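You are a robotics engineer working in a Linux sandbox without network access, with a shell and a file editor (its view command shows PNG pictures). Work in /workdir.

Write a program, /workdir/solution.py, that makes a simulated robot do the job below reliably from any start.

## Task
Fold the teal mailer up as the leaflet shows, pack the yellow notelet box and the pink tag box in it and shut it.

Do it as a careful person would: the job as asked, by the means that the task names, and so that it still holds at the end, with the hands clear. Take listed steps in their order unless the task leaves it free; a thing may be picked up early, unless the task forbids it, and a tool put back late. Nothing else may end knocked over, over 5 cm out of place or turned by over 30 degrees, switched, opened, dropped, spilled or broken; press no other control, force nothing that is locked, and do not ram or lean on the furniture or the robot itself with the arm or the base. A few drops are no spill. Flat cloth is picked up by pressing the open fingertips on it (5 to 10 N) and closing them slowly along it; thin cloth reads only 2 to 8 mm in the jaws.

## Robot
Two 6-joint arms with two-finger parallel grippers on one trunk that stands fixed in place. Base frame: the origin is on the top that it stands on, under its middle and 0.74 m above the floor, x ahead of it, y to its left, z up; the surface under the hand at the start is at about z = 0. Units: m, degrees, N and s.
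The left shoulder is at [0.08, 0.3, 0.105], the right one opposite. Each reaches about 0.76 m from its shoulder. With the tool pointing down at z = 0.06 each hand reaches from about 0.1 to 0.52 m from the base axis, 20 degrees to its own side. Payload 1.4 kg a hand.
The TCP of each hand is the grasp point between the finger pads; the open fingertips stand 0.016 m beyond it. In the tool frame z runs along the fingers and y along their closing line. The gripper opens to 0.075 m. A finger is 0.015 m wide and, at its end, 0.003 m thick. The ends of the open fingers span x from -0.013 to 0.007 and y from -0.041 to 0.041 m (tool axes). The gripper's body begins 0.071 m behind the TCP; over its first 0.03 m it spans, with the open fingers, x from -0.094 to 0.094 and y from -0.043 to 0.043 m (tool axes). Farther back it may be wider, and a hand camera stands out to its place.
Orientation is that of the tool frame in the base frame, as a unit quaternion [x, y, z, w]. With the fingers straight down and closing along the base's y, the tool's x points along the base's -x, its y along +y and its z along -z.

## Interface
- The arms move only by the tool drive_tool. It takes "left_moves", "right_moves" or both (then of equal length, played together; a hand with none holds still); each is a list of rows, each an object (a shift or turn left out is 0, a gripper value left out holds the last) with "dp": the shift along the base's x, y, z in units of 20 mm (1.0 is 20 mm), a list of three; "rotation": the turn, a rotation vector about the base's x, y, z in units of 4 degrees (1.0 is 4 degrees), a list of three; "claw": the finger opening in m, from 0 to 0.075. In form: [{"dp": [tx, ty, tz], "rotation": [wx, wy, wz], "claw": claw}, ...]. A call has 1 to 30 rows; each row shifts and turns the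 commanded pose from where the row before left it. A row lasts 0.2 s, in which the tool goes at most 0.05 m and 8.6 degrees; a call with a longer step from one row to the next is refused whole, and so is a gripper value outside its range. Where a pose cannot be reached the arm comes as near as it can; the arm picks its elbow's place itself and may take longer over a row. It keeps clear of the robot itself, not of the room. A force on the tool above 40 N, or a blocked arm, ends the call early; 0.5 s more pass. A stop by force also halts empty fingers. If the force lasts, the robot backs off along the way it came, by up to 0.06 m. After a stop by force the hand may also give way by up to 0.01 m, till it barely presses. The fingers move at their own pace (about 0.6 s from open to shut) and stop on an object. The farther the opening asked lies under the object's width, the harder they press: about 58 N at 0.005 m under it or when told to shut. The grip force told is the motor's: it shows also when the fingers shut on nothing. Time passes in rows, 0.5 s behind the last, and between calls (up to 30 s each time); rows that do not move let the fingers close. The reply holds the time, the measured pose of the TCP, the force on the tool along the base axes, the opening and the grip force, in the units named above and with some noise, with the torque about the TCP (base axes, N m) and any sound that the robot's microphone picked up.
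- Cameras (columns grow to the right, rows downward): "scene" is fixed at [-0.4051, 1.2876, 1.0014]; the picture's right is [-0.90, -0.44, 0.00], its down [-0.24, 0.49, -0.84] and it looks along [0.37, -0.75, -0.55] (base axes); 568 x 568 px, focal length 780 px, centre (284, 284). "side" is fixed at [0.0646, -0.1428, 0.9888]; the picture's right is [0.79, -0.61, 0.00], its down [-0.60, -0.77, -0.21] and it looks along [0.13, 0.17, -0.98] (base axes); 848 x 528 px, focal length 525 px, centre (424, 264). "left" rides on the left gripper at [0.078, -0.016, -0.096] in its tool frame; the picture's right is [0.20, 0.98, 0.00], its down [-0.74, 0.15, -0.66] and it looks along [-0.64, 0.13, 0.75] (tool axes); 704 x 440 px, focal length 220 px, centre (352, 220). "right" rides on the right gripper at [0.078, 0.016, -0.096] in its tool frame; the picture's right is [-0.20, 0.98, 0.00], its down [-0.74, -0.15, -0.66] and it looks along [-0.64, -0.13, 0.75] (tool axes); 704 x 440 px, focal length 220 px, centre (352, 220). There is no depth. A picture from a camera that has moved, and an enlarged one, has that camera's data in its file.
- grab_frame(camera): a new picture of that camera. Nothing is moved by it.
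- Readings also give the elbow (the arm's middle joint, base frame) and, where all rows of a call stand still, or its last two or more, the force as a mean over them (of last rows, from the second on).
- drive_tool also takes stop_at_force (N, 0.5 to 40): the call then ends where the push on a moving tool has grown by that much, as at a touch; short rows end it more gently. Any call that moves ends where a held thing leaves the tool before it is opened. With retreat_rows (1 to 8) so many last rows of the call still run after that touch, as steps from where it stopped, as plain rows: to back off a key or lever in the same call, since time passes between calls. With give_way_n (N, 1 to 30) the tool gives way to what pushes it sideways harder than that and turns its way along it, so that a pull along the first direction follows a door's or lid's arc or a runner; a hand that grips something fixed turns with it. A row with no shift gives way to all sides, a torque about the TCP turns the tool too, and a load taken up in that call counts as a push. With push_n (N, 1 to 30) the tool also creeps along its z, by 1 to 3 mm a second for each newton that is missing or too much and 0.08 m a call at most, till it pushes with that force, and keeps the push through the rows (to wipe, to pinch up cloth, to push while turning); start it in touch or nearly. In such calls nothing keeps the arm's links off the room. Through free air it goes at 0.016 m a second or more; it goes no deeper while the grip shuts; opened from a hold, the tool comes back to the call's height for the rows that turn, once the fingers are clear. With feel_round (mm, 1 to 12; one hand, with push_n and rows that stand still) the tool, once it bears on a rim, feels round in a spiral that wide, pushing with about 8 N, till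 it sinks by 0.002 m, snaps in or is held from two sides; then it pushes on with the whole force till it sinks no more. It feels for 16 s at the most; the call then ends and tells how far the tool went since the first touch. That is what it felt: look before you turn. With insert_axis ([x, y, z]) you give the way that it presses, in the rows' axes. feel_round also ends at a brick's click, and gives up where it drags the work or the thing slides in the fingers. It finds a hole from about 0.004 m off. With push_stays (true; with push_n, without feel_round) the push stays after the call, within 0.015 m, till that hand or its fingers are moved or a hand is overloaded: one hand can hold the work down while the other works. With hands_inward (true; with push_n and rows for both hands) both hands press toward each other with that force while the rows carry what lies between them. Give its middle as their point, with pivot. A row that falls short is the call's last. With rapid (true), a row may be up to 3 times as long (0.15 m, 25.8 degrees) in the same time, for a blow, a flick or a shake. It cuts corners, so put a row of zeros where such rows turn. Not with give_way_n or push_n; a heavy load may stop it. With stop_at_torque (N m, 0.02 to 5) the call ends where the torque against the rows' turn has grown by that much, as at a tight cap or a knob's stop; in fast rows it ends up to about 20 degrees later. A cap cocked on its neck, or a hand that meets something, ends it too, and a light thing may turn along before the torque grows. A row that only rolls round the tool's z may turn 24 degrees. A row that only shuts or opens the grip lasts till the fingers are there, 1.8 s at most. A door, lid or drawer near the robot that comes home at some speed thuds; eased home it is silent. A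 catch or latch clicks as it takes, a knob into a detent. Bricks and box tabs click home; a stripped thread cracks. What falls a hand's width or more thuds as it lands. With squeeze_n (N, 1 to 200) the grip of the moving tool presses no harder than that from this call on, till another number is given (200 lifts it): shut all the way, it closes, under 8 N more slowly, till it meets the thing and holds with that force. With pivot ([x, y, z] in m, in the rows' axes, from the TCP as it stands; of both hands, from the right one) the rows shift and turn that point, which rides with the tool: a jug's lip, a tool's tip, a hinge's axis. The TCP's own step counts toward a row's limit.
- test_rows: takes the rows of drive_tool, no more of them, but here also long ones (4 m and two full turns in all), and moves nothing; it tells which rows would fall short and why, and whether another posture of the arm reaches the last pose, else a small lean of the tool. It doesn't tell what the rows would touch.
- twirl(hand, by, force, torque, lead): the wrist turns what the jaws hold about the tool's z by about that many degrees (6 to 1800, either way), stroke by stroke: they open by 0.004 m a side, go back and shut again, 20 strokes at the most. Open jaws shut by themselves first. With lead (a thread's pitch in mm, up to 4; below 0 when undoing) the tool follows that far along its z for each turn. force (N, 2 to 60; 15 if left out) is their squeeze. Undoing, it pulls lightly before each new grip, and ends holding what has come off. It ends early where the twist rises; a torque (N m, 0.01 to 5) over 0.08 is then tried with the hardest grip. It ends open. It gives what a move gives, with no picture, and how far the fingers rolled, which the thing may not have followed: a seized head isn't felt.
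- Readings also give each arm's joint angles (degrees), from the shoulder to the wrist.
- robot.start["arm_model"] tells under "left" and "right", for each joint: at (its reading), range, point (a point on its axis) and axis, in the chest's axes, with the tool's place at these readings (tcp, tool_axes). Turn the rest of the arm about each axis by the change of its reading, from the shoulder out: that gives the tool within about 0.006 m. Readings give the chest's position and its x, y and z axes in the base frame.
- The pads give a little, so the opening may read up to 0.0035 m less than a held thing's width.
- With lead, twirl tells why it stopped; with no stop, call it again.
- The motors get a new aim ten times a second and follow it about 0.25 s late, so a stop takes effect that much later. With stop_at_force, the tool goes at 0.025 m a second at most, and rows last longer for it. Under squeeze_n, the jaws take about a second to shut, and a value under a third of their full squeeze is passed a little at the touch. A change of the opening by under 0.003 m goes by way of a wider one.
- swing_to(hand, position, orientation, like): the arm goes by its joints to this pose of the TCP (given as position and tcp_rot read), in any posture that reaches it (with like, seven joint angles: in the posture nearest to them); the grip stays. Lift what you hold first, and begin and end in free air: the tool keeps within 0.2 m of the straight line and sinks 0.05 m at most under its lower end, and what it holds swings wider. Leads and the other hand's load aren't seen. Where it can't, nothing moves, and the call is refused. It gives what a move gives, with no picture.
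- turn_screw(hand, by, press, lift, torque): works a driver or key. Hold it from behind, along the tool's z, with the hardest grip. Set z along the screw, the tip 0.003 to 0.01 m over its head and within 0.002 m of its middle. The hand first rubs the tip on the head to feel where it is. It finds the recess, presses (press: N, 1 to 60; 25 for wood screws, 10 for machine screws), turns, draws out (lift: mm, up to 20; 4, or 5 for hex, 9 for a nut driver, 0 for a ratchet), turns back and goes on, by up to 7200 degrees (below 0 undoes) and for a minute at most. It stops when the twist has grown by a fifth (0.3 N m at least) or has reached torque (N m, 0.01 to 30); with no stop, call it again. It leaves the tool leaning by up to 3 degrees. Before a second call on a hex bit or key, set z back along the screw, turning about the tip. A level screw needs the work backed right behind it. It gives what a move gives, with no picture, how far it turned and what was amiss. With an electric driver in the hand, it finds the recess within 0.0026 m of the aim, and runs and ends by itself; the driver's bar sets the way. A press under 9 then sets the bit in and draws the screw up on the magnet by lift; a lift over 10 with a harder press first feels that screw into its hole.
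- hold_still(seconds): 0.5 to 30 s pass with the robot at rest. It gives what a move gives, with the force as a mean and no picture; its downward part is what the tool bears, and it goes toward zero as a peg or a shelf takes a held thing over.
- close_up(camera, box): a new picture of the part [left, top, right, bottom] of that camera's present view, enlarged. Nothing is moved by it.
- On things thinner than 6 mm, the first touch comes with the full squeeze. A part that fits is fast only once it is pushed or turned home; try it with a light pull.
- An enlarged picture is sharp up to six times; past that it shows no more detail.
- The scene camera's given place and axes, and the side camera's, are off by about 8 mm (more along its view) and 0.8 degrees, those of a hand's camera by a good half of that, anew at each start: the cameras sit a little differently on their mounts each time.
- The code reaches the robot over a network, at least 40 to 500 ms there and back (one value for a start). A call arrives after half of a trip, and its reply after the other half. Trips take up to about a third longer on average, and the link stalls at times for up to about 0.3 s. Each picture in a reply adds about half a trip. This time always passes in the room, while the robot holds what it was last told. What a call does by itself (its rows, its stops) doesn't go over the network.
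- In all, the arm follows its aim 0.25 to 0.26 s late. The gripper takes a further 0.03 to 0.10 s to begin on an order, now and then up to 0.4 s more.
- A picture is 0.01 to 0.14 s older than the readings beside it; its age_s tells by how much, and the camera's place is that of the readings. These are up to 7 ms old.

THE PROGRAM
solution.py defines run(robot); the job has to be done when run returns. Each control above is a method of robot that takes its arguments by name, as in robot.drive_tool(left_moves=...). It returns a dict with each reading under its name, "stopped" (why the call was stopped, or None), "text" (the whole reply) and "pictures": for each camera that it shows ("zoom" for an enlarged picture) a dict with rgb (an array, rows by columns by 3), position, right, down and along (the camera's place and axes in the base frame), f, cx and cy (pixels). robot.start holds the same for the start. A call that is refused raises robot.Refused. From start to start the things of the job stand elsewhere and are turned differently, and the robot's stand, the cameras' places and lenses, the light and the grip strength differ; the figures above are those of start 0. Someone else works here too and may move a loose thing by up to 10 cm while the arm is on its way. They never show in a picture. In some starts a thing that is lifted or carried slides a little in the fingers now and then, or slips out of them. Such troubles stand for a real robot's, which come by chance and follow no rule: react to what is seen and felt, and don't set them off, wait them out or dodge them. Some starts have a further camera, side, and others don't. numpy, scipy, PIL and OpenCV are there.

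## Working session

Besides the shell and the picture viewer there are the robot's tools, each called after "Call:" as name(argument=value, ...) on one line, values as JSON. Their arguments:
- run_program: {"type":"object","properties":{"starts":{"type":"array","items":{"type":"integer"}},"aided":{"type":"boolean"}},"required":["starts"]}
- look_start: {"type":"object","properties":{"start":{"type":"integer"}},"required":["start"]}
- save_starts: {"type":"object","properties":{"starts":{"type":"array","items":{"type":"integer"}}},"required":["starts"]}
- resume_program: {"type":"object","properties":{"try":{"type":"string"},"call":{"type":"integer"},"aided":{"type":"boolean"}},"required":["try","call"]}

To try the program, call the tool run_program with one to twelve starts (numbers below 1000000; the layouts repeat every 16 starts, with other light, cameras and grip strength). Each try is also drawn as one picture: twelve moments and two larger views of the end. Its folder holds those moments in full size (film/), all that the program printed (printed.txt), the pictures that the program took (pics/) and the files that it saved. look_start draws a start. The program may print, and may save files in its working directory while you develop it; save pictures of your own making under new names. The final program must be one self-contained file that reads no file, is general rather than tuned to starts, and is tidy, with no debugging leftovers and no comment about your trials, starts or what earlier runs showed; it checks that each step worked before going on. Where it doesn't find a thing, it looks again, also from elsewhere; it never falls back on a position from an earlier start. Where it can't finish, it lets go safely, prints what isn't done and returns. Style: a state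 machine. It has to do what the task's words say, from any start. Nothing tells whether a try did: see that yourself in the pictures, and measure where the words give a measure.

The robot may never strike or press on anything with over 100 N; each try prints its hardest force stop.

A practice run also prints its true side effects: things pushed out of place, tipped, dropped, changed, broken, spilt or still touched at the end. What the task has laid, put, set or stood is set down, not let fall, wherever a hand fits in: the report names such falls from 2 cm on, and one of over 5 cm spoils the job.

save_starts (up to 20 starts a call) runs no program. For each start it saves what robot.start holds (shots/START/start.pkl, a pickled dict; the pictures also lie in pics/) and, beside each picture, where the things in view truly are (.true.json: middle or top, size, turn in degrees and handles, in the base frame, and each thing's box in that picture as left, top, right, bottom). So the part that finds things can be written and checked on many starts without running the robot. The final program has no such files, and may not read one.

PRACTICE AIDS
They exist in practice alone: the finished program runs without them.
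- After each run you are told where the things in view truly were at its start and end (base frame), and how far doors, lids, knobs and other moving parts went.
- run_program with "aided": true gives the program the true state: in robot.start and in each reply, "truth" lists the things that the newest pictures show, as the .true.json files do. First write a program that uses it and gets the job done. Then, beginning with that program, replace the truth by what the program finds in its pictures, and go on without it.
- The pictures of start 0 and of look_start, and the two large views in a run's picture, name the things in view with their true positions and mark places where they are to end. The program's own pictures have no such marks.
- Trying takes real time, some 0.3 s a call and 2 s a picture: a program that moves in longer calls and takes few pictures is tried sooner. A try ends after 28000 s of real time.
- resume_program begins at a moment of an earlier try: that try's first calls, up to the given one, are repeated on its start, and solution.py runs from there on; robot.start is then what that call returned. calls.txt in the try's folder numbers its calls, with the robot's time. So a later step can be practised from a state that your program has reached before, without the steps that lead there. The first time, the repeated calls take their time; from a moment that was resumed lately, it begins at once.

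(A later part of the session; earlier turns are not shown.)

```bash
cd /workdir; cat src/f_hands.py src/f_look.py
```

```text
# ---------------------------------------------------------------- hand moves in the mailer's frame

def sin(degrees):
    return np.sin(np.radians(degrees))


def cos(degrees):
    return np.cos(np.radians(degrees))


def tool(side, tilt=0, lean=0, roll=0, yaw=0):
    """A hand that comes from one side, its camera outward and its jaws closing along y.

    Roll turns the camera to the front; tilt takes the wrist out to that side, lean takes it to the front.
    """
    return (turn(EZ, yaw) @ turn(EX, lean) @ turn(EY, side * tilt) @ turn(EZ, -side * roll) @
            facing(-EZ, side * EX))


def at(point, R, toward=None, opening=0.0):
    """The pose that puts the fingertips at a point (mm), or the tip of the finger that lies toward a direction."""
    offset = TIP_POINT if toward is None else TIP_POINT + EY * np.sign(R[:, 1] @ toward) * opening / 2
    return pose(np.array(point, float) * MM - R @ offset + 0.005 * abs(R[2, 0]) * EZ, R)


def fingertips(arm, point, tilt=0, roll=0):
    """The shut fingers at a point (m) in the base frame, their wrist tilted toward the arm's base.

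    Upright and not rolled, they slide on the table and neither dig in nor ride up.
    """
    out = unit((point - arm.foot) * (1, 1, 0))
    return at(point / MM, turn(np.cross(EZ, out), -tilt) @ turn(EZ, roll) @ facing(-EZ, -out))


def grip_on(u, v, way, flip=1):
    """The pose that pinches the flat blank at a point (mm), the wrist lying that way (degrees) from it."""
    back = np.array([cos(way), sin(way), 0])
    R = facing(-back, flip * np.cross(EZ, back))
    return pose(np.array([u, v, CARD / 2]) * MM - R @ TIP_POINT, R)


def best_of(options, score):
    """The option with the highest score, and that score."""
    scores = [score(option) for option in options]
    return options[int(np.argmax(scores))], max(scores)


class Hands:
    """Moves the hands round the mailer, whose place and folds it keeps."""

    def __init__(self, robot):
        self.robot = robot
        self.body = Body(robot)
        self.room = Room(self.body)
        self.place = np.eye(4)
        self.folds = {name: 0.0 for name in PANELS}

    def card(self, names=PANELS):
        return mailer_plates(self.place, self.folds, names)

    def things(self):
        return list(self.room.plates.values())

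    def stances(self, hand, poses, opening=0.0, force=(0, 0, 0), place=None):
        place = self.place if place is None else place
        return self.room.stances(hand, [place @ T for T in poses], opening, place[:3, :3] @ force)

    def here(self, hand):
        return inverse(self.place) @ self.body.where(hand)

    def tip(self, hand, toward=None):
        """Where the fingertips are (mm), or the tip of the finger that lies toward a direction."""
        T = self.here(hand)
        return (T[:3, 3] - at((0, 0, 0), T[:3, :3], toward, self.body.arms[hand].claw)[:3, 3]) / MM

    def run(self, paths, claws=None, pushes=None, still=0, leeway=0.0, point=TIP_POINT):
        """Runs poses, and forces to push with, given in the mailer's frame. It may end a leeway (m) short."""
        why = self.body.follow({h: [self.place @ T for T in path] for h, path in paths.items()}, claws or {},
                               {h: np.array(f, float) @ self.place[:3, :3].T for h, f in (pushes or {}).items()},
                               still, point)
        if why: self.note(why)
        if why and any(np.linalg.norm(gap(self.here(h), path[-1])[:3]) > leeway for h, path in paths.items()):
            raise Trouble(why)

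    def trace(self, hand, poses, claw=None, push=None, **options):
        self.run({hand: poses}, None if claw is None else {hand: claw}, None if push is None else {hand: push},
                 **options)

    def slide(self, hand, *goals, speed=0.015, **options):
        self.trace(hand, self.body.line(self.here(hand), goals, speed), **options)

    def travel(self, hand, goal, claw=None, still=0):
        """Goes to a pose by a way that is clear of everything."""
        arm = self.body.arms[hand]
        opening = max(arm.width, claw or 0)
        path = self.room.way(hand, self.place @ goal, opening, self.things() + self.card())
        if self.room.short > 0.006: self.note(f"travel lacks {self.room.short * 1000:.0f}", hand)
        self.trace(hand, [inverse(self.place) @ T for T in path], claw, still=still)

    def rest(self, hand):
        arm = self.body.arms[hand]
        if np.abs(gap(self.body.where(hand), rest_pose(arm))).max() > 0.03:
            self.travel(hand, inverse(self.place) @ rest_pose(arm))
        if np.abs((arm.aim - arm.q) / FRICTION).max() > 1.8:
            self.body.swing(hand, rest_pose(arm))

    def leave(self, hand, *shifts, claw=None):
        self.withdraw(hand, *(shifts or [(0, 0, 50)]), claw=claw)
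        self.rest(hand)

    def press(self, hand, T, force, claw, height=0.04):
        """Comes down on a pose from above and keeps pressing there."""
        self.travel(hand, shifted(T, height * EZ), claw)
        heights = np.r_[np.arange(height - 0.012, 0.012, -0.012), 0.012, 0.012, 0.009, 0.006, 0.003, np.zeros(5)]
        shares = np.r_[np.zeros(len(heights) - 4), 0.25, 0.5, 0.75, 1]
        self.trace(hand, [shifted(T, z * EZ) for z in heights], push=np.outer(shares, -force * EZ))

    def withdraw(self, hand, *shifts, claw=None):
        """Stops pushing, and leaves by these shifts (mm)."""
        T = self.here(hand)
        self.body.arms[hand].needs = Arm.needs
        goals = [shifted(T, d * MM) for d in np.cumsum(np.array(shifts, float), 0)]
        self.trace(hand, [T] * (2 if claw is None else 4) + self.body.line(T, goals, 0.015), claw, leeway=0.03)

    def back_out(self, hand):
        """Opens the jaws and draws them back along the fingers, or upward where there is no room for that."""
        T, opening = self.here(hand), self.body.arms[hand].width + 0.02

        def room(shifts):
            poses = [shifted(T, d * MM) for d in np.cumsum(shifts, 0)]
            return min(0.005, self.room.gap(self.stances(hand, poses, opening), self.things()))

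        ways = [(-45 * T[:3, 2], 25 * EZ), (-20 * T[:3, 2], 45 * EZ), (30 * EZ, 30 * EZ)]
        self.withdraw(hand, *best_of(ways, room)[0], claw=opening)

    def wait(self, seconds):
        self.body.take(self.robot.hold_still(seconds=seconds))


# ---------------------------------------------------------------- looking

BOXES = {"yellow notelet box": np.array([100, 56, 17]) * MM, "pink tag box": np.array([85, 46, 17]) * MM}
SURVEY = (0, 0.17, 0.17, 22, 0), (12, 0.17, 0.15, 10, -122), (20, 0.18, 0.16, 20, 70), (75, 0.2, 0.15, 15, 30)
WIDER_SURVEY = (30, 0.2, 0.22, 40, 0), (-9, 0.18, 0.21, 30, -55), (50, 0.22, 0.16, 14, 98), (15, 0.15, 0.13, 6, -128)
SPRUNG = (47, 2, 2), (50, 53, 12), (50, 50, 60)   # how a side strip may stand that has come out again
PERCHES = (55, 0.19, 0.22, 22, 36), (25, 0.25, 0.19, 20, 72, 30)


def box_plate(name, T):
    return T, rectangle(*BOXES[name][:2]), BOXES[name][2]


def perch(arm, bearing, radius, height, tilt, roll, nod=0):
    """A pose high beside the arm's own base. Bearing and roll count toward the other arm."""
    inward = -np.sign(arm.foot[1])
    Z = turn(EZ, inward * bearing)
    return pose(arm.foot + radius * Z @ EX + height * EZ,
                Z @ turn(EY, -tilt) @ turn(EZ, inward * roll) @ turn(EY, -nod) @ facing(-EZ, -EX))


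def close_poses(arm, point):
    """Poses of many turns from which the hand's camera sees the table round a point."""
    out = unit(point - arm.foot)
    across = np.cross(EZ, out)
    centre = arm.foot + out * np.clip(np.linalg.norm(point - arm.foot), 0.28, 0.42)
    return [pose(centre + np.array(shift) * MM @ [out, across, EZ],
                 turn(across, -tilt) @ turn(out, lean) @ turn(EZ, roll) @ facing(-EZ, -out))
            for *shift, tilt, lean, roll in [(-20, 0, 130, 10, 0, 0), (0, 40, 70, 20, -15, 70), (0, 0, 60, 50, 0, 85),
                                             (30, 0, 50, 8, 0, 20), (-40, 0, 60, 15, 25, 0), (0, -40, 70, 20, 15, -70),
                                             (0, 0, 60, 50, 0, -85), (20, 0, 90, 15, -25, -20)]]


def likeliest_place(views, place, folds):
    """Of many places round one, that at which most of the mailer falls on teal."""
    poses = panel_poses(folds)
    points = np.vstack([carry(poses[name], np.c_[0.9 * p.corners + 0.1 * p.corners.mean(0), np.zeros(len(p.corners))])
                        for name, p in PANELS.items()])
    shifts = np.mgrid[-0.14:0.141:0.01, -0.17:0.171:0.01, 0:1].reshape(3, -1).T
    found = []
    for yaw in np.radians(np.arange(-45, 46, 5)):
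        turned = place @ flat_pose(0, 0, yaw)
        scores = -np.linalg.norm(shifts, axis=1)
        for view in views:
            X = carry(inverse(view.camera()), carry(turned, points) + shifts[:, None])
            scores += np.nan_to_num(view.value("teal", project(view.picture, X)).clip(0, 0.6), nan=0.3).mean(1) * 10
        found.append((scores.max(), shifted(turned, shifts[np.argmax(scores)])))
    return max(found, key=lambda f: f[0])[1]


def rolled_folds(side):
    """The folds on one side once its strip is rolled over the ears."""
    return dict(zip(strip_names(side) + [ear_name(side, end) for end in ENDS], (90, 87, 92, 90, 90)))


def fit_mailer(views, place, folds):
    """Measures place and folds, beginning from a guess. Returns how well they fit, and them.

    A side wall that stands upright by itself is latched.
    """
    def latched(angles):
        return {name: angle for side in SIDES if angles[strip_names(side)[0]] > FOLDED
                for name, angle in rolled_folds(side).items()}

    free = [name for name in list(PANELS)[1:] if name not in latched(folds) or "outer" in name]

    def state(x):
        return place @ flat_pose(*x[:3]), {**folds, **{name: folds[name] + d for name, d in zip(free, x[3:])}}

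    spread = [0.012, 0.012, 0.08] + [10 if abs(folds[name]) > 8 else 3 for name in free]
    fit = Fit(views, "teal", lambda x: mailer_plates(*state(x)), spread, reaches=(30, 20, 14, 9, 6, 4, 3), cuts=True)
    place, folds = state(fit.numbers)
    return fit, place, {**folds, **latched(folds)}


class Eyes(Hands):
    """Finds the things in pictures, and keeps track of the mailer."""

    def __init__(self, robot):
        super().__init__(robot)
        self.samples = {camera: [picture] for camera, picture in robot.start["pictures"].items()}
        self.measured = dict(self.folds)
        self.room.widen([picture["position"] for picture in robot.start["pictures"].values()])

    def view(self, camera):
        picture = self.body.picture(camera)
        self.samples[camera] = (self.samples[camera] + [picture])[:9]
        balls = np.vstack([self.room.now(hand).true for hand in HANDS])
        return View(picture, white_point(self.samples[camera]), balls, self.body.arms.get(camera))

    def views_from(self, hand, poses):
        """The hand's views from those of the poses that are clear of everything."""
        views, plates = [], self.things() + self.card()
        for T in poses:
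            if self.room.gap(self.room.stances(hand, [T], 0), plates, [self.room.now(partner(hand))]) > 0.008:
                self.travel(hand, inverse(self.place) @ T, 0.0, still=1)
                views.append(self.view(hand))
        return views

    def look_round(self, perches, near=None):
        """Each hand's views from these perches, and from close over a point."""
        views = []
        for hand, arm in self.body.arms.items():
            poses = [perch(arm, *numbers) for numbers in perches] + ([] if near is None else close_poses(arm, near))
            views += self.views_from(hand, poses)
            self.rest(hand)
        return views

    def calibrate(self, views, place):
        """Sets the arms and the mailer's place by views of the flat blank. Tells how many fit for each hand."""
        arms = list(self.body.arms.values())
        self.place, good = calibrate(arms, views, place)
        return [sum(view.arm is arm for view in good) for arm in arms]

    def find_blank(self):
        """Looks round for the flat blank. Returns the views."""
        views = []
        for perches in (SURVEY, WIDER_SURVEY):
            views += self.look_round(perches)
            for place in best_places(table_map(views, "teal", CARD * MM), [p.corners for p in PANELS.values()],
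                                     range(0, 360, 5), 3):
                if sum(self.calibrate(views, place)) >= 3:
                    return views
        raise Trouble("the flat mailer is nowhere to be seen")

    def find_boxes(self, names, views):
        """Looks for boxes on the table in the views, and then from elsewhere."""
        others = (lambda: views, lambda: self.look_round(SURVEY), lambda: self.look_round(WIDER_SURVEY),
                  lambda: [self.view("scene")])
        for more in others:
            seen = more()
            places = {name: box_place(seen, name.split()[0], BOXES[name]) for name in names}
            self.room.plates.update({name: box_plate(name, T) for name, T in places.items() if T is not None})
            names = [name for name in names if places[name] is None]
            if not names:
                return
        raise Trouble(f"the {names[0]} is nowhere to be seen")

    def mailer_views(self, perches):
        """One view for each hand."""
        views = []
        for (hand, arm), numbers in zip(self.body.arms.items(), perches):
            views += self.views_from(hand, [perch(arm, *numbers)])
            self.rest(hand)
        return views

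    def guesses(self):
        """The folds as they should be now, and as they are if some of what was done since the last look has failed."""
        groups = [strip_names(side) for side in SIDES]
        groups += [[name] for name in PANELS if not any(name in group for group in groups)]
        moved = [group for group in groups if abs(self.folds[group[0]] - self.measured[group[0]]) > 25]
        return [self.folds] + [self.measured] * (len(moved) > 1) + [
            {**self.folds, **{name: self.measured[name] + share * (self.folds[name] - self.measured[name]) for name in group}}
            for group in moved for share in (0, 0.6)]

    def look(self, views=()):
        """Measures the mailer's place and folds, from more sides while they are in doubt. Returns the views."""
        views = list(views)
        for count, perches in enumerate((PERCHES, PERCHES[::-1], SURVEY[1:3])):
            views += self.mailer_views(perches)
            for moved in (False, True) if views else ():
                guess = likeliest_place(views, self.place, self.folds) if moved else self.place
                fits = [fit_mailer(views, guess, folds) for folds in self.guesses()]
                for names in map(strip_names, SIDES):
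                    _, place, folds = max(fits, key=lambda f: f[0].worth())
                    if LIFTED < folds[names[0]] < FOLDED:
                        fits += [fit_mailer(views, place, {**folds, **dict(zip(names, angles))}) for angles in SPRUNG]
                worths = [f[0].worth() + 4 * len(views) * (f is fits[0]) for f in fits]
                fit, place, folds = fits[np.argmax(worths)]
                self.note(f"fit {fit.hits}/{fit.wanted} {[int(w - worths[0]) for w in worths[1:]]}")
                if fit.hits > 80 and fit.share() > 0.72:
                    rivals = [f[2] for f, worth in zip(fits, worths) if worth > max(worths) - 20]
                    if count == 0 and any(abs(rival[name] - folds[name]) > 70 for rival in rivals for name in PANELS):
                        break
                    self.place, self.folds, self.measured = place, folds, dict(folds)
                    return views
        raise Trouble("the mailer cannot be made out")
```

```bash
cd /workdir; for s in 48 65 34 51 38 45 46 68 47; do echo "=== $s"; awk '/^== shut/{f=1} f' runs/079_start$s/log.txt | grep -v "^kept\|^==" | cut -c1-170 | head -24; done
```

```text
=== 48
1042s grip 0.002 |  B -4,-2,-0 t-61,66,102
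1057s width 0.0042 | rlwg172 B -10,-2,-1 t52,64,98
1081s width 0.0062 | llwg172 B -2,-9,-1 t-53,58,98
1094s tuck 33 r 42 | tf38 l50 rlwg103 B -3,-5,-0 t19,-30,148
1096s tuck 71 r 42 | tf76 B -2,-5,-0 t20,-23,122
1098s tuck 90 r 37 | tf95 B -3,0,1 t14,-12,113
1100s tuck 108 r 31 | tf111 B -4,2,2 t12,-3,111
    1102s {'stopped in row 10 (right hand)': 'the held thing left the tool; the commanded pose is now the measured one'}
1110s backed | llwg103 B -5,6,2 t16,81,30
1114s entered | tf87 l90 B -2,3,3 t18,-23,64
1120s pressed | tf80 l98 B -1,2,3 t20,-22,64
1162s fit 567/698 [-435, -358, -7, -83, -6, -36, -5, -11, -5] |  B -1,2,3
1185s fit 1142/1381 [-773, -895, -16, -127, -63, -45, -39, -46, -12] |  B -1,2,3
1185s LOOK err llwg+4 rlwg+4 |  B 0,-0,-0
1259s fit 654/758 [] | tf86 l93 bw89 fw91 B -1,-1,3
1259s LOOK err llwg+14 rlwg+9 |  B 1,-0,0
END []
=== 65
1025s grip 0.0023 |  B -2,-4,-1 t-63,66,103
1040s width 0.0043 | rlwg172 B -8,-4,-1 t51,62,99
1063s width 0.0051 | llwg172 B 1,-10,0 t-57,57,99
1076s tuck 36 r 42 | tf40 l50 rlwg103 B -1,-6,0 t18,-30,147
1078s tuck 72 r 49 | tf77 B -1,-3,1 t20,-25,119
1080s tuck 93 r 45 | tf91 l47 B -6,9,6 tilt3 t16,-0,117
1081s tuck 97 r 37 |  B -9,20,11 tilt6 t12,16,120
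    1083s {'stopped in row 4 (right hand)': 'the held thing left the tool; the commanded pose is now the measured one'}
    1093s {'stopped in row 6 (right hand)': 'the held thing left the tool; the commanded pose is now the measured one'}
1094s backed | tf110 llwg103 B 4,0,1 t17,74,33
1098s entered | l87 B 4,-3,1 t20,-22,66
1104s pressed | tf80 l98 B 4,-2,1 t21,-24,64
1145s fit 603/675 [-742, -313, -8, -60, -11, -53, -10, 0, -2] |  B 3,-2,1
1167s fit 1166/1364 [-1396, -633, -16, -136, -17, -65, -9, -48, -39] |  B 3,-2,1
1167s LOOK err rlwg+8 |  B -0,-0,0
1242s fit 586/719 [] | tf87 l93 bw89 fw91 B -0,-1,5
1242s LOOK err llwg+13 rlwg+16 |  B 0,2,1
END []
=== 34
1046s grip 0.0022 |  B -2,-2,-0 t-60,67,102
1060s width 0.0042 | rlwg172 B -5,-5,-1 t56,59,100
1084s width 0.0068 | llwg172 B -0,-9,-0 tilt1 t-56,58,104
1096s tuck 35 r 46 | rlwg103 tf28 l53 B -3,-1,-1 t23,-33,150
1099s tuck 72 r 49 | tf68 B -3,-1,-1 t23,-27,121
1101s tuck 89 r 38 | tf86 B -4,5,1 t13,-12,116
    1103s {'stopped in row 6 (right hand)': 'the held thing left the tool; the commanded pose is now the measured one'}
1104s tuck 109 r 32 | tf104 B -4,7,2 t12,-2,113
1114s backed | tf101 llwg103 B -5,9,4 t17,81,35
1118s entered | tf88 l89 B -2,5,6 t18,-21,65
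1124s pressed | tf80 l98 B -1,3,6 t21,-19,63
1167s fit 563/685 [-683, -351, -8, -67, -29, -30, -7, -6, -5] |  B -2,3,6
1190s fit 1108/1325 [-827, -911, -16, -128, -17, -40, -69, -48, -31] |  B -2,3,6
1190s LOOK err llwg+4 |  B -1,-0,0
1265s fit 605/732 [] | tf86 l93 bw89 fw91 B -2,-0,4
1265s LOOK err rlwg+5 llwg+14 |  B -1,-1,1
END []
=== 51
1318s grip 0.0019 |  B -3,-3,1 t-61,67,104
1333s width 0.0041 | rlwg172 B -9,2,1 t53,71,98
1359s width 0.0061 | llwg172 B -8,-4,-2 t-59,65,103
1374s tuck 39 r 43 | rlwg103 l50 tf40 B -5,0,0 t20,-32,147
1376s tuck 76 r 45 | tf74 B -5,0,0 t21,-23,120
1378s tuck 98 r 35 | tf91 B -7,5,2 t14,-9,114
1381s tuck 111 r 31 | tf102 B -7,6,2 t12,-3,113
    1382s {'stopped in row 4 (right hand)': 'the held thing left the tool; the commanded pose is now the measured one'}
1391s backed | lbe89 llwg103 B -7,6,3 t17,79,35
1396s entered | l92 tf86 B -2,0,7 t22,-25,61
1402s pressed | l98 tf80 B -2,-1,7 t23,-24,61
1446s fit 506/614 [-711, -378, -6, -61, -9, -28, -8, -2, 2] |  B -2,-1,7
1446s LOOK err rlwg-44 |  B -2,1,1
1520s fit 595/717 [] | l93 bw89 tf86 fw91 B -3,-1,4
1520s LOOK err rlwg-51 |  B -2,1,0
END []
=== 38
1035s grip 0.0023 |  B -2,0,-1 t-61,69,103
1050s width 0.0043 | rlwg172 B -8,-1,-1 t54,65,99
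1075s width 0.0064 | llwg172 B -2,-8,-2 t-56,58,102
1089s tuck 37 r 47 | rlwg103 tf30 l54 B -2,0,-1 t21,-36,147
1091s tuck 74 r 49 | tf69 B -2,0,-0 t22,-28,118
1094s tuck 94 r 36 | tf87 B -2,6,2 t12,-11,114
1096s tuck 110 r 32 | tf102 B -3,7,2 t9,-3,111
1105s backed | llwg103 tf107 l51 B -2,6,2 t18,77,35
1110s entered | tf87 l89 B 1,3,3 t17,-24,64
1116s pressed | tf80 l98 B 2,2,3 t21,-24,63
1159s fit 519/621 [-839, -425, -13, -56, -12, -28, -10, -8, -62] |  B 2,2,3
1184s fit 1137/1343 [-1594, -751, -18, -134, -31, -42, -59, -68, -75] |  B 2,2,3
1184s LOOK err llwg+6 riw-5 rwtt+5 |  B -0,1,-0
1263s fit 643/729 [] | tf86 l93 bw89 fw91 B -2,-0,4
1263s LOOK err llwg+16 rlwg+9 l-5 riw-5 rwtt+4 |  B -1,0,0
END []
=== 45
1538s grip 0.0021 |  B -1,-4,-0 t-61,66,102
1551s width 0.0054 | rlwg172 B -7,-5,-1 t53,62,96
1566s width 0.0003 |  B -3,15,-9 t-46,74,95
1582s width 0.0049 | llwg172 B 5,-0,-2 t-51,68,93
1594s tuck 29 r 39 | rlwg103 l49 tf44 B -1,-11,2 t17,-28,145
1596s tuck 68 r 45 | tf81 B -1,-9,2 t19,-27,119
1598s tuck 91 r 36 | tf105 B -2,-5,3 t13,-11,110
    1600s {'stopped in row 6 (right hand)': 'the held thing left the tool; the commanded pose is now the measured one'}
1601s tuck 103 r 27 | tf116 B -4,-1,4 t9,-2,111
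1612s backed | l55 llwg103 tf112 B -2,6,3 t20,78,35
1616s entered | l88 tf100 B 2,-0,5 t18,-22,66
1622s pressed | l98 tf80 B 3,1,4 t19,-22,64
1662s fit 547/617 [-437, -363, -9, -44, -20, -21, -7, -1, 4] |  B 2,1,4
1662s LOOK err rlwg-44 |  B -0,1,0
1729s fit 631/794 [] | fw91 bw89 l92 tf87 B -0,-0,7
1729s LOOK err rlwg-43 llwg+7 |  B -0,0,-0
END []
=== 46
1294s grip 0.0019 |  B 0,0,-0 t-60,69,101
1307s width 0.0052 | rlwg172 B -4,2,0 t55,69,98
1322s width 0.0001 | llwg16 B 5,-18,6 t-55,63,100
1336s width 0.0061 | llwg172 B -6,-6,-2 t-57,60,98
1350s tuck 32 r 41 | lfe89 rlwg103 l50 tf40 B -4,-7,-1 t17,-28,148
1352s tuck 69 r 47 | tf77 B -5,-4,1 t19,-25,120
1353s tuck 91 r 43 | l46 tf88 B -9,8,7 tilt2 t16,-2,117
1355s tuck 95 r 37 | l49 B -14,17,11 tilt5 t12,13,118
    1364s {'stopped in row 6 (right hand)': 'the held thing left the tool; the commanded pose is now the measured one'}
1365s backed | llwg103 tf110 B -2,-3,2 t17,70,31
1369s entered | l81 tf114 B -1,-4,2 t20,-20,71
1375s pressed | l98 tf80 B -2,-2,2 t20,-22,63
1416s fit 611/683 [-1108, -375, -9, -60, -9, -65, -7, -8, -3] |  B -2,-2,2
1439s fit 1107/1247 [-1604, -703, -14, -117, -16, -65, 4, -32, 8] |  B -2,-2,2
1439s LOOK err rlwg-7 |  B 1,1,0
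1513s fit 571/634 [] | bw89 fw91 l93 tf87 B 3,-0,4
1513s LOOK err rlwg-7 |  B 2,0,0
END []
=== 68
1687s grip 0.0023 |  B -2,-0,-0 t-61,68,101
1704s width 0.0047 | rlwg172 B -6,-3,-1 t53,62,98
1730s width 0.0051 | llwg172 B 3,-5,-0 tilt1 t-54,60,98
1745s tuck 35 r 42 | rlwg103 l49 tf40 B -0,-3,1 t18,-28,148
1748s tuck 71 r 45 | tf75 B -0,-3,0 t18,-23,122
1750s tuck 92 r 37 | tf95 B -1,2,2 t12,-9,114
1752s tuck 110 r 32 | tf113 B -1,3,2 t10,-1,111
1763s backed | llwg103 B -2,2,1 t18,73,33
1768s entered | l84 tf106 B -1,-1,2 t12,-21,69
1774s pressed | l98 tf80 B -1,4,2 t18,-20,63
END ['the lid is not shut']
=== 47
1677s grip 0.0021 |  B -2,1,-1 t-60,68,103
1691s width 0.0042 | rlwg172 B -9,2,-0 t51,67,101
1708s width 0.0052 | llwg172 l3 B -3,0,-1 t-55,63,102
1722s tuck 35 r 42 | rlwg103 l49 tf39 B -3,-1,-1 t19,-29,149
1724s tuck 72 r 41 | tf75 B -3,-1,-1 t20,-21,125
1726s tuck 94 r 37 | tf95 B -4,4,1 t14,-10,115
    1729s {'stopped in row 6 (right hand)': 'the held thing left the tool; the commanded pose is now the measured one'}
1730s tuck 115 r 32 | tf113 B -4,5,3 t12,-1,112
1740s backed | llwg103 tf110 B -6,10,3 t17,79,34
1744s entered | l90 tf87 B -2,4,6 t18,-23,63
1751s pressed | l97 tf81 B -1,3,6 t20,-21,65
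END ['the lid is not shut']
```

```bash
cd /workdir; cat src/b_arm.py; cat src/c_mailer.py
```

```text
# ---------------------------------------------------------------- arms

JOINTS = [0, 1, 3, 4, 5, 6]
WIDE = 0.075
TIP = 0.016                                  # fingertips beyond the TCP
STIFFNESS = np.array([80.0, 80.0, 80.0, 10.0, 10.0, 10.0])
TIP_POINT = np.array([-0.0015, 0, TIP])
PALM_EDGE = np.array([0.006, 0, -0.071])
FRICTION = np.radians([0.55, 0.9, 1.1, 1.3, 1.25, 1.25])

# What the readings miss: joint offsets, base shift, sag, backlash and the camera's mount.
OFFSET, BASE, SAG, LASH, MOUNT = slice(0, 6), slice(6, 9), slice(9, 15), slice(15, 21), slice(21, 27)
ERROR_SPREAD = np.r_[np.radians([1.5, 1.0, 1.0, 3.0, 2.0, 2.5]), [0.012] * 3,
                     np.radians([0.001, 0.05, 0.1, 0.5, 0.5, 0.5]), np.radians([0.08] * 6),
                     [0.003] * 3, np.radians([0.5] * 3)]
ERROR_MEAN = np.r_[np.zeros(9), np.radians([0, 0.02, 0.0, 0.5, 0.6, 0.3]),
                   -np.radians([0.1, 0.03, 0.05, 0.15, 0.17, 0.25]), np.zeros(6)]


class Arm:
    """Kinematics of one arm, as read and as it truly stands."""

    load = np.zeros((0, 4))                  # balls that fill what the hand carries, in the tool's frame
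    needs = -1.0                             # the opening below which it has lost what it grips
    elbow_room = 0.44                        # how far the room is known to reach on its side

    def __init__(self, start, hand):
        model, chest = start["arm_model"][hand], np.array(start["chest position"])
        self.hand = hand
        self.zero = np.radians(model["at"])[JOINTS]
        self.limits = np.radians(model["range"])[JOINTS]
        self.points = np.array(model["point"])[JOINTS] + chest
        self.axes = np.array([unit(a) for a in np.array(model["axis"])[JOINTS]])
        U, _, V = np.linalg.svd(np.array(model["tool_axes"]).T)
        self.tool = pose(np.array(model["tcp"]) + chest, U @ V)
        self.foot = self.points[0] * [1, 1, 0]
        self.error = ERROR_MEAN.copy()
        self.heading = np.zeros(6)           # which way each joint last went, -1 to 1
        self.command = None
        self.claw = start[hand + "_grip_width"]
        self.q = self.aim = self.zero.copy()
        self.read(start)
        self.mount = inverse(self.chain(self.q)[0]) @ camera_pose(start["pictures"][hand])

    def read(self, reply):
        h = self.hand
        q = np.radians(reply[h + "_joint angles"])[JOINTS]
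        self.q = q
        self.width = reply[h + "_grip_width"]
        self.force = np.array(reply[h + "_contact_force"])

    def fall_short(self, reply, before):
        """Takes the command back toward the row before, by as much as the reply says that it fell short."""
        told = "".join(str(reply[key]) for key in reply if key.startswith(self.hand + " hand out of reach"))
        short = re.search(r"short by ([\d.]+) m and ([\d.]+) deg", told)
        if short:
            step = np.linalg.norm(gap(before, self.command).reshape(2, 3), axis=1) @ (1, 0.3)
            left = np.array(short.groups(), float) @ (1, np.radians(0.3))
            self.command = blend(self.command, before, min(left / (step + 1e-9), 1))
            self.aim = self.solve(self.command, self.aim)[0]

    def chain(self, q):
        """The tool's pose, and a point and the axis of each joint."""
        R, t = np.eye(3), np.zeros(3)
        points, axes = np.empty((6, 3)), np.empty((6, 3))
        for j, angle in enumerate(q - self.zero):
            points[j], axes[j] = R @ self.points[j] + t, R @ self.axes[j]
            R = R @ spin(self.axes[j], angle)
            t = points[j] - R @ self.points[j]
        return pose(t, R) @ self.tool, points, axes

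    def weight(self, q):
        """Rough gravity torque at each joint."""
        T, P, A = self.chain(q)
        centres = np.array([P[0], (P[1] + P[2]) / 2, (P[2] + P[3]) / 2, P[4], P[5], carry(T, (-0.04, 0, -0.09))])
        loads = -9.81 * np.array([0, 1.2, 1.0, 0.45, 0.4, 0.6])
        total = np.cumsum(loads[::-1])[::-1]
        lever = np.cumsum((centres * loads[:, None])[::-1], 0)[::-1] - P * total[:, None]
        return A[:, 0] * lever[:, 1] - A[:, 1] * lever[:, 0]

    def bend(self, q, heading):
        e = self.error
        return e[OFFSET] + e[SAG] * self.weight(q) + e[LASH] * heading

    def true_pose(self, q=None, heading=None):
        q = self.q if q is None else q
        heading = self.heading if heading is None else heading
        return shifted(self.chain(q + self.bend(q, heading))[0], self.error[BASE])

    def true_mount(self):
        e = self.error[MOUNT]
        return self.mount @ pose(e[:3], exp_rot(e[3:]))

    def solve(self, goal, q):
        """Joint angles near q for a pose as read, and what is left of the miss."""
        q = q.copy()
        for _ in range(40):
            T, P, A = self.chain(q)
            miss = gap(T, goal)
            if np.abs(miss).max() < 2e-5:
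                break
            J = np.vstack([cross(A, T[:3, 3] - P).T, A.T])
            step = np.linalg.solve(J.T @ J + 1e-6 * np.eye(6), J.T @ miss)
            q += step * min(1, 0.4 / np.abs(step).max())
        return q, np.abs(miss).max()

    def seed(self, goal):
        """A posture with the elbow up from which to solve for a pose."""
        wrist = carry(goal, (-0.044, 0, -0.17)) - self.foot
        return np.r_[np.arctan2(wrist[1], wrist[0]) * self.axes[0, 2], np.radians([15, 95, 55, 90, 0])]

    def reach(self, goal, q=None):
        """Readings at which the tool truly stands at the goal, and the miss."""
        q = self.seed(goal) if q is None else q + self.error[OFFSET]
        bent, miss = self.solve(shifted(goal, -self.error[BASE]), q)
        bent[5] = (bent[5] + np.pi) % (2 * np.pi) - np.pi
        return bent - self.bend(bent - self.error[OFFSET], 0), miss

    def sweep(self, first, last, speed=0.035, swivel=7.0):
        """True poses, one a row, along which the joints turn evenly between two postures."""
        rough = [self.true_pose(q, 0) for q in np.linspace(first, last, 7)]
        steps = 6 * np.array([gap(a, b) for a, b in zip(rough, rough[1:])])
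        n = int(max(np.linalg.norm(steps[:, :3], axis=1).max() / speed,
                    np.degrees(np.linalg.norm(steps[:, 3:], axis=1).max()) / swivel)) + 1
        return [self.true_pose(q, 0) for q in np.linspace(first, last, n + 1)[1:]]

    def torques(self, q, force, point=TIP_POINT):
        """Joint torques that make this point of the tool push with this force."""
        T, P, A = self.chain(q)
        return cross(A, carry(T, point) - P) @ force

    def slack(self, q):
        """Degrees to the nearest end of a joint's range."""
        return np.degrees(np.minimum(q - self.limits[:, 0], self.limits[:, 1] - q).min())


class Body:
    """Drives both arms along true poses, leading each joint by its friction."""

    def __init__(self, robot):
        self.robot = robot
        self.arms = {h: Arm(robot.start, h) for h in HANDS}
        self.reply = robot.start
        self.clicks = 0

    def take(self, reply):
        self.reply = reply
        self.clicks += str(reply.get("heard", "")).count("click")
        for arm in self.arms.values():
            before = arm.q
            arm.read(reply)
            if arm.command is None:
                arm.heading = np.clip(arm.heading + (arm.q - before) / np.radians(0.3), -1, 1)
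        return reply

    def where(self, hand):
        return self.arms[hand].true_pose()

    def swing(self, hand, goal):
        arm = self.arms[hand]
        q, _ = arm.reach(goal)
        T = arm.chain(q)[0]
        arm.command = None
        self.take(self.robot.swing_to(hand=hand, position=T[:3, 3].tolist(),
                                      orientation=Rotation.from_matrix(T[:3, :3]).as_quat().tolist(),
                                      like=np.insert(np.degrees(q), 2, 0).tolist()))
        arm.command, arm.aim = T, q

    def lead(self, hand, path, pushes, point):
        """For each true pose: the pose to command, the way the joints go and the angles they aim at."""
        arm = self.arms[hand]
        q, heading, plan = arm.q, arm.heading, []
        for T, push in zip(path, pushes):
            goal, miss = arm.reach(T, q)
            if miss > 1e-3:
                raise Trouble(f"the {hand} hand cannot reach")
            heading = np.clip(heading + (goal - q) / np.radians(0.15), -1, 1)
            q = goal
            aim = q + (FRICTION - arm.error[LASH]) * heading + arm.torques(q, push, point) / STIFFNESS
            aim = np.clip(aim, arm.limits[:, 0] + 0.01, arm.limits[:, 1] - 0.01)
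            plan.append((arm.chain(aim)[0], heading, aim))
        return plan

    def play(self, plans, claws, first):
        """Sends the plans from a step on. Returns why they ended early, or None, and the step reached."""
        rows, states, origins = {h: [] for h in plans}, {h: [] for h in plans}, []
        last = {h: self.arms[h].command for h in plans}
        for k in range(first, len(next(iter(plans.values())))):
            steps = {h: gap(last[h], plans[h][k][0]) for h in plans}
            parts = max(int(max(np.linalg.norm(s[:3]) / 0.048, np.linalg.norm(s[3:]) / 0.147)) + 1
                        for s in steps.values())
            for hand, step in steps.items():
                row = {"dp": (step[:3] / parts / 0.02).tolist(),
                       "rotation": (np.degrees(step[3:]) / parts / 4).tolist()}
                if hand in claws:
                    row["claw"] = self.arms[hand].claw = float(np.clip(claws[hand][k], 0, WIDE))
                state = plans[hand][k]
                rows[hand] += [row] * parts
                states[hand] += [(blend(last[hand], state[0], (i + 1) / parts),) + state[1:] for i in range(parts)]
                last[hand] = state[0]
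            origins += [k] * parts
        total = len(origins)
        size = -(-total // -(-total // 30))
        for row in range(0, total, size):
            before = {h: self.arms[h].command for h in plans}
            reply = self.take(self.robot.drive_tool(**{h + "_moves": r[row:row + size] for h, r in rows.items()}))
            why = reply["stopped"] or next((f"{k}: {reply[k]}" for k in reply if "out of reach" in k), None)
            number = re.search(r"row (\d+)", why or "")
            ended = min(row + (int(number[1]) if number else size), total) - 1
            for hand in plans:
                arm = self.arms[hand]
                arm.command, arm.heading, arm.aim = states[hand][ended]
                arm.fall_short(reply, states[hand][ended - 1][0] if ended > row else before[hand])
            if reply["stopped"]:
                for arm in self.arms.values():
                    arm.command, arm.aim = arm.chain(arm.q)[0], arm.q
            if why:
                return why, origins[ended if number else row]
        return None, None

    def follow(self, paths, claws, pushes, still=0, point=TIP_POINT):
        """Runs lists of true poses, one pose a row. Returns why it ended early, or None.

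        Card that gives way between the jaws looks to the robot like a loss; then both hands go on.
        So they do after a row that falls short.
        """
        count = max(len(path) for path in paths.values()) + still

        def padded(rows):
            return list(rows) + [rows[-1]] * (count - len(rows))

        plans = {h: self.lead(h, padded(path), padded(np.atleast_2d(pushes.get(h, np.zeros(3)))), point)
                 for h, path in paths.items()}
        claws = {h: padded(np.atleast_1d(claw)) for h, claw in claws.items()}
        idle = {h: [(arm.command, arm.heading, arm.aim)] * count for h, arm in self.arms.items()
                if h not in paths and arm.command is not None}
        step = 0
        for _ in range(10):
            why, step = self.play(plans, claws, step)
            lost = [h for h, arm in self.arms.items() if arm.width < arm.needs]
            if lost:
                return f"the {lost[0]} hand lost its grip"
            if why and "out of reach" in why and step + 1 < count:
                step += 1
            elif not why or "left the tool" not in why:
                break
            plans.update(idle)
        return why

    @staticmethod
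    def line(here, goals, speed, swivel=6.0):
        """Poses along straight lines through the goals; speed in m and swivel in degrees a row."""
        path = []
        for goal in goals:
            g = gap(here, goal)
            n = int(max(np.linalg.norm(g[:3]) / speed, np.degrees(np.linalg.norm(g[3:])) / swivel)) + 1
            path += [blend(here, goal, (k + 1) / n) for k in range(n)]
            here = goal
        return path

    def picture(self, camera):
        return self.robot.grab_frame(camera=camera)["pictures"][camera]



# ---------------------------------------------------------------- the mailer
# Its frame lies on the table under the middle of its floor: x along the front wall, y toward the lid.
# A side is -1 (left) or 1 (right), an end -1 (front) or 1 (back). Its measures are in mm.

CARD = 3.0
END_FOLD, SIDE_FOLD, EAR_FOLD, WING_FOLD = 56.5, 88.3, 85.0, 77.0
RIM_FOLD, LINER_FOLD, LINER_EDGE = 146.4, 153.1, 208.8
LID_FOLD, TUCK_FOLD = 114.4, 224.0
FOLDED = 77                                  # degrees from which an ear or a wall counts as folded
LIFTED = 16                                  # degrees from which a finger gets under a flap
SIDES = ENDS = (-1, 1)
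WALL_NAME = {-1: "front wall", 1: "back wall"}
SIDE_NAME = {-1: "left", 1: "right"}


def ear_name(side, end):
    return f"{SIDE_NAME[side]} {WALL_NAME[end].split()[0]} ear"


def strip_names(side):
    return [f"{SIDE_NAME[side]} {part}" for part in ("outer wall", "wall top", "inner wall")]


def wing_name(side):
    return f"{SIDE_NAME[side]} lid wing"


class Panel:
    """A piece of the blank. It lies outward of its fold and turns up about it."""

    def __init__(self, parent, outward, fold, corners):
        corners = np.array(corners, float)
        following = np.roll(corners, -1, 0)
        if np.sum(corners[:, 0] * following[:, 1] - corners[:, 1] * following[:, 0]) < 0:
            corners = corners[::-1]
        self.parent, self.corners = parent, corners * MM
        self.axis = np.cross(outward, EZ)
        self.pivot = (fold * outward + CARD / 2 * EZ) * MM


def cut_blank():
    def mirrored(half, axis):
        flip = (-1, 1) if axis == 0 else (1, -1)
        return np.vstack([half, np.array(half)[::-1] * flip])

    wall = [(85.3, END_FOLD), (85.3, LID_FOLD)]
    notch = [(10.7, LID_FOLD), (7.6, 106.8), (2.5, 104.0)]
    ear = [(EAR_FOLD, 59.5), (133, 59.8), (137, 63.9), (137, 96.6), (112.3, 110.3), (EAR_FOLD, 112.3)]
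    wing = [(WING_FOLD, 117), (84.6, 118.7), (91.3, 121.7), (101.3, 128.7), (113, 142.8), (125.7, 162.8),
            (125.7, 200.3), (WING_FOLD, 217.6)]
    tuck = [(72.5, TUCK_FOLD), (72.5, 252), (70.8, 261), (66, 268.8), (58.5, 273.7), (50, 275.5)]
    strip = [(SIDE_FOLD, [(SIDE_FOLD, END_FOLD), (93.6, 57.8), (RIM_FOLD, 57.8)]),
             (RIM_FOLD, [(RIM_FOLD, 53.5), (LINER_FOLD, 53.5)]),
             (LINER_FOLD, [(LINER_FOLD, 53.3), (LINER_EDGE, 50.8)])]
    panels = {"floor": Panel(None, EY, 0, mirrored([(SIDE_FOLD, -END_FOLD), (SIDE_FOLD, END_FOLD)], 0)),
              "front wall": Panel("floor", -EY, END_FOLD, mirrored(wall + notch, 0) * (1, -1)),
              "back wall": Panel("floor", EY, END_FOLD, mirrored(wall, 0)),
              "lid": Panel("back wall", EY, LID_FOLD, mirrored([(77.5, LID_FOLD), (77.5, TUCK_FOLD)], 0)),
              "tuck flap": Panel("lid", EY, TUCK_FOLD, mirrored(tuck, 0))}
    for side in SIDES:
        for end in ENDS:
            panels[ear_name(side, end)] = Panel(WALL_NAME[end], side * EX, EAR_FOLD, np.array(ear) * (side, end))
        panels[wing_name(side)] = Panel("lid", side * EX, WING_FOLD, np.array(wing) * (side, 1))
        parent = "floor"
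        for name, (fold, half) in zip(strip_names(side), strip):
            panels[name] = Panel(parent, side * EX, fold, mirrored(half, 1) * (side, 1))
            parent = name
    return panels


PANELS = cut_blank()


def about(name, angle):
    """The motion of turning by an angle about a panel's fold."""
    panel = PANELS[name]
    R = turn(panel.axis, angle)
    return pose(panel.pivot - R @ panel.pivot, R)


def panel_poses(folds):
    """Where each panel has gone from its place in the flat blank, for fold angles in degrees.

    The floor's own angle is that by which it is tipped up about its front edge.
    """
    poses = {"floor": about("front wall", -folds.get("floor", 0))}
    for name, panel in PANELS.items():
        if panel.parent:
            poses[name] = poses[panel.parent] @ about(name, folds.get(name, 0))
    return poses


def mailer_plates(place, folds, names=PANELS):
    """The panels as plates: the pose of each, its corners and its thickness."""
    poses = panel_poses(folds)
    return [(place @ poses[name], PANELS[name].corners, CARD * MM) for name in names]
```

```bash
cd /workdir; awk '/kept shut2/{f=1} f' runs/079_start41/log.txt | cut -c1-200 | head -30; echo; for s in 51 46; do echo "== $s"; grep -n -i -B4 -A7 "force" runs/079_start$s/log.txt | cut -c1-190 | head -24; done; echo == 47; awk '/kept walls1/{f=1} /kept front_wall1/{f=0} f' runs/079_start47/log.txt | cut -c1-190
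```

```text
kept shut2.pkl 1517.8
1531s grip 0.0032 | llwg172 B 13,9,3 t-59,49,101
1547s width 0.0002 | rlwg146 B 8,25,8 t55,56,93
1562s width 0.0001 |  B 8,29,8 t55,59,92
1578s width 0.0001 | rlwg142 B 8,31,9 t55,61,92
shut: the right lid wing did not fold
1615s fit 575/742 [] | llwg104 tf66 rlwg103 B 13,26,5
1615s LOOK err  |  B 1,1,1
== centre
kept centre2.pkl 1618.2
1626s grip 0.0 | l30 tf69 B -42,22,-5 t86,25,12
centre: the right hand missed the card
1652s fit 649/733 [] |  B -42,22,-5
1652s LOOK err  |  B -1,2,1
== centre
kept centre3.pkl 1654.4
1662s grip 0.0 |  B 44,17,5 t-85,28,16
centre: the left hand missed the card
1686s fit 629/690 [] |  B 44,17,5
1686s LOOK err  |  B 1,-1,-0
== centre
kept centre4.pkl 1688.4
1696s grip 0.0 |  B -43,19,-6 t86,28,13
centre: the right hand missed the card
1719s fit 644/782 [] |  B -43,19,-6
1719s LOOK err  |  B -1,1,1
== centre
kept centre5.pkl 1721.7
END ['the lid is not shut']

== 51
60-676s fit 560/619 [-8, -8] | lfe-10 rfe-10 fw86 B -1,2,-0
61-676s LOOK err  |  B -2,1,-0
62-== front_ear
63-kept front_ear1.pkl 680.2
64:    697s {'stopped in row 26 (right hand)': 'the force on the tool passed its limit at 40 N (the readings are from after the stop); the commanded pose is now t
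65:697s stopped in row 26 (right hand): the force on the tool passed its limit at 40 N (the readings are from after the stop); the commanded pose is now the measured one | rfe69 B -6,6,3
66:front_ear: stopped in row 26 (right hand): the force on the tool passed its limit at 40 N (the readings are from after the stop); the commanded pose is now the measured one
67-729s fit 535/660 [-10, -5] | rfe48 B -16,2,5
68-749s fit 1129/1310 [-25, -19] |  B -16,2,5
69-749s LOOK err  |  B -1,1,0
70-== front_ear
71-kept front_ear2.pkl 755.9
72-777s over | rfe162 fw80 B -1,1,0 t51,-40,13
73-811s fit 530/671 [-9, -7] | rfe94 B -2,1,0
== 46
35-387s room for 2 shoves, leaving 0.06 |  B -0,-0,0
36-387s room left pin [-60.  90.] tip [-165.   58.] by 85 (35, 90) |  B -0,-0,0
37-406s set |  B 1,-3,1 t-168,69,-7
38-412s pushed 31 | liw0 B 35,28,28 t-138,4,-5
39:    414s {'stopped in row 7 (left hand)': 'the force on the tool passed its limit at 40 N (the readings are from after the stop); the commanded pose is now the
40:414s stopped in row 7 (left hand): the force on the tool passed its limit at 40 N (the readings are from after the stop); the commanded pose is now the measured one |  B 55,88,56
41-414s pushed 60 |  B 55,88,56 t-82,-3,3
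42-418s shoved |  B -5,-11,-4 t-61,82,51
43-443s fit 529/549 [] |  B -5,-11,-4
44-443s LOOK err  |  B -1,0,0
45-== bring
46-kept bring4.pkl 445.1
47-445s room for 2 shoves, leaving 0.05 |  B -1,0,0
== 47
kept walls1.pkl 703.5
711s grip 0.0023 | lbe90 B -4,-2,-1 t-89,86,9
714s raised | bw39 B -3,-10,-0 t-89,64,29
717s dragged |  B 2,-13,-1 tilt1 t-84,62,30
732s over | bw26 B -17,-20,-3 t49,80,25
736s second ear |  B -16,-20,-3 t-97,63,23
754s tipped | fw61 lbe93 bw31 B -17,-51,-1 tilt61 t-97,-33,137
780s down | fw19 bw80 B -3,-15,-7 t-82,45,32
818s fit 626/652 [-895, -13, -8, -959, -8, 82, -8] | fw27 lbe89 bw41 B 1,-5,-0
818s LOOK err  |  B 0,1,0
== walls
kept walls2.pkl 825.4
833s grip 0.002 |  B -1,1,-0 t-87,69,30
836s raised |  B 1,-3,-1 t-85,67,29
837s dragged |  B -0,-2,0 t-87,67,30
852s over | lbe92 rbe172 bw38 B -13,-7,-1 tilt10 t51,77,22
856s second ear | rbe97 B -13,-7,-1 tilt10 t-96,69,27
882s fit 648/676 [-105, -10] |  B -13,-8,-2
882s LOOK err  |  B 0,1,-0
== front_wall
```

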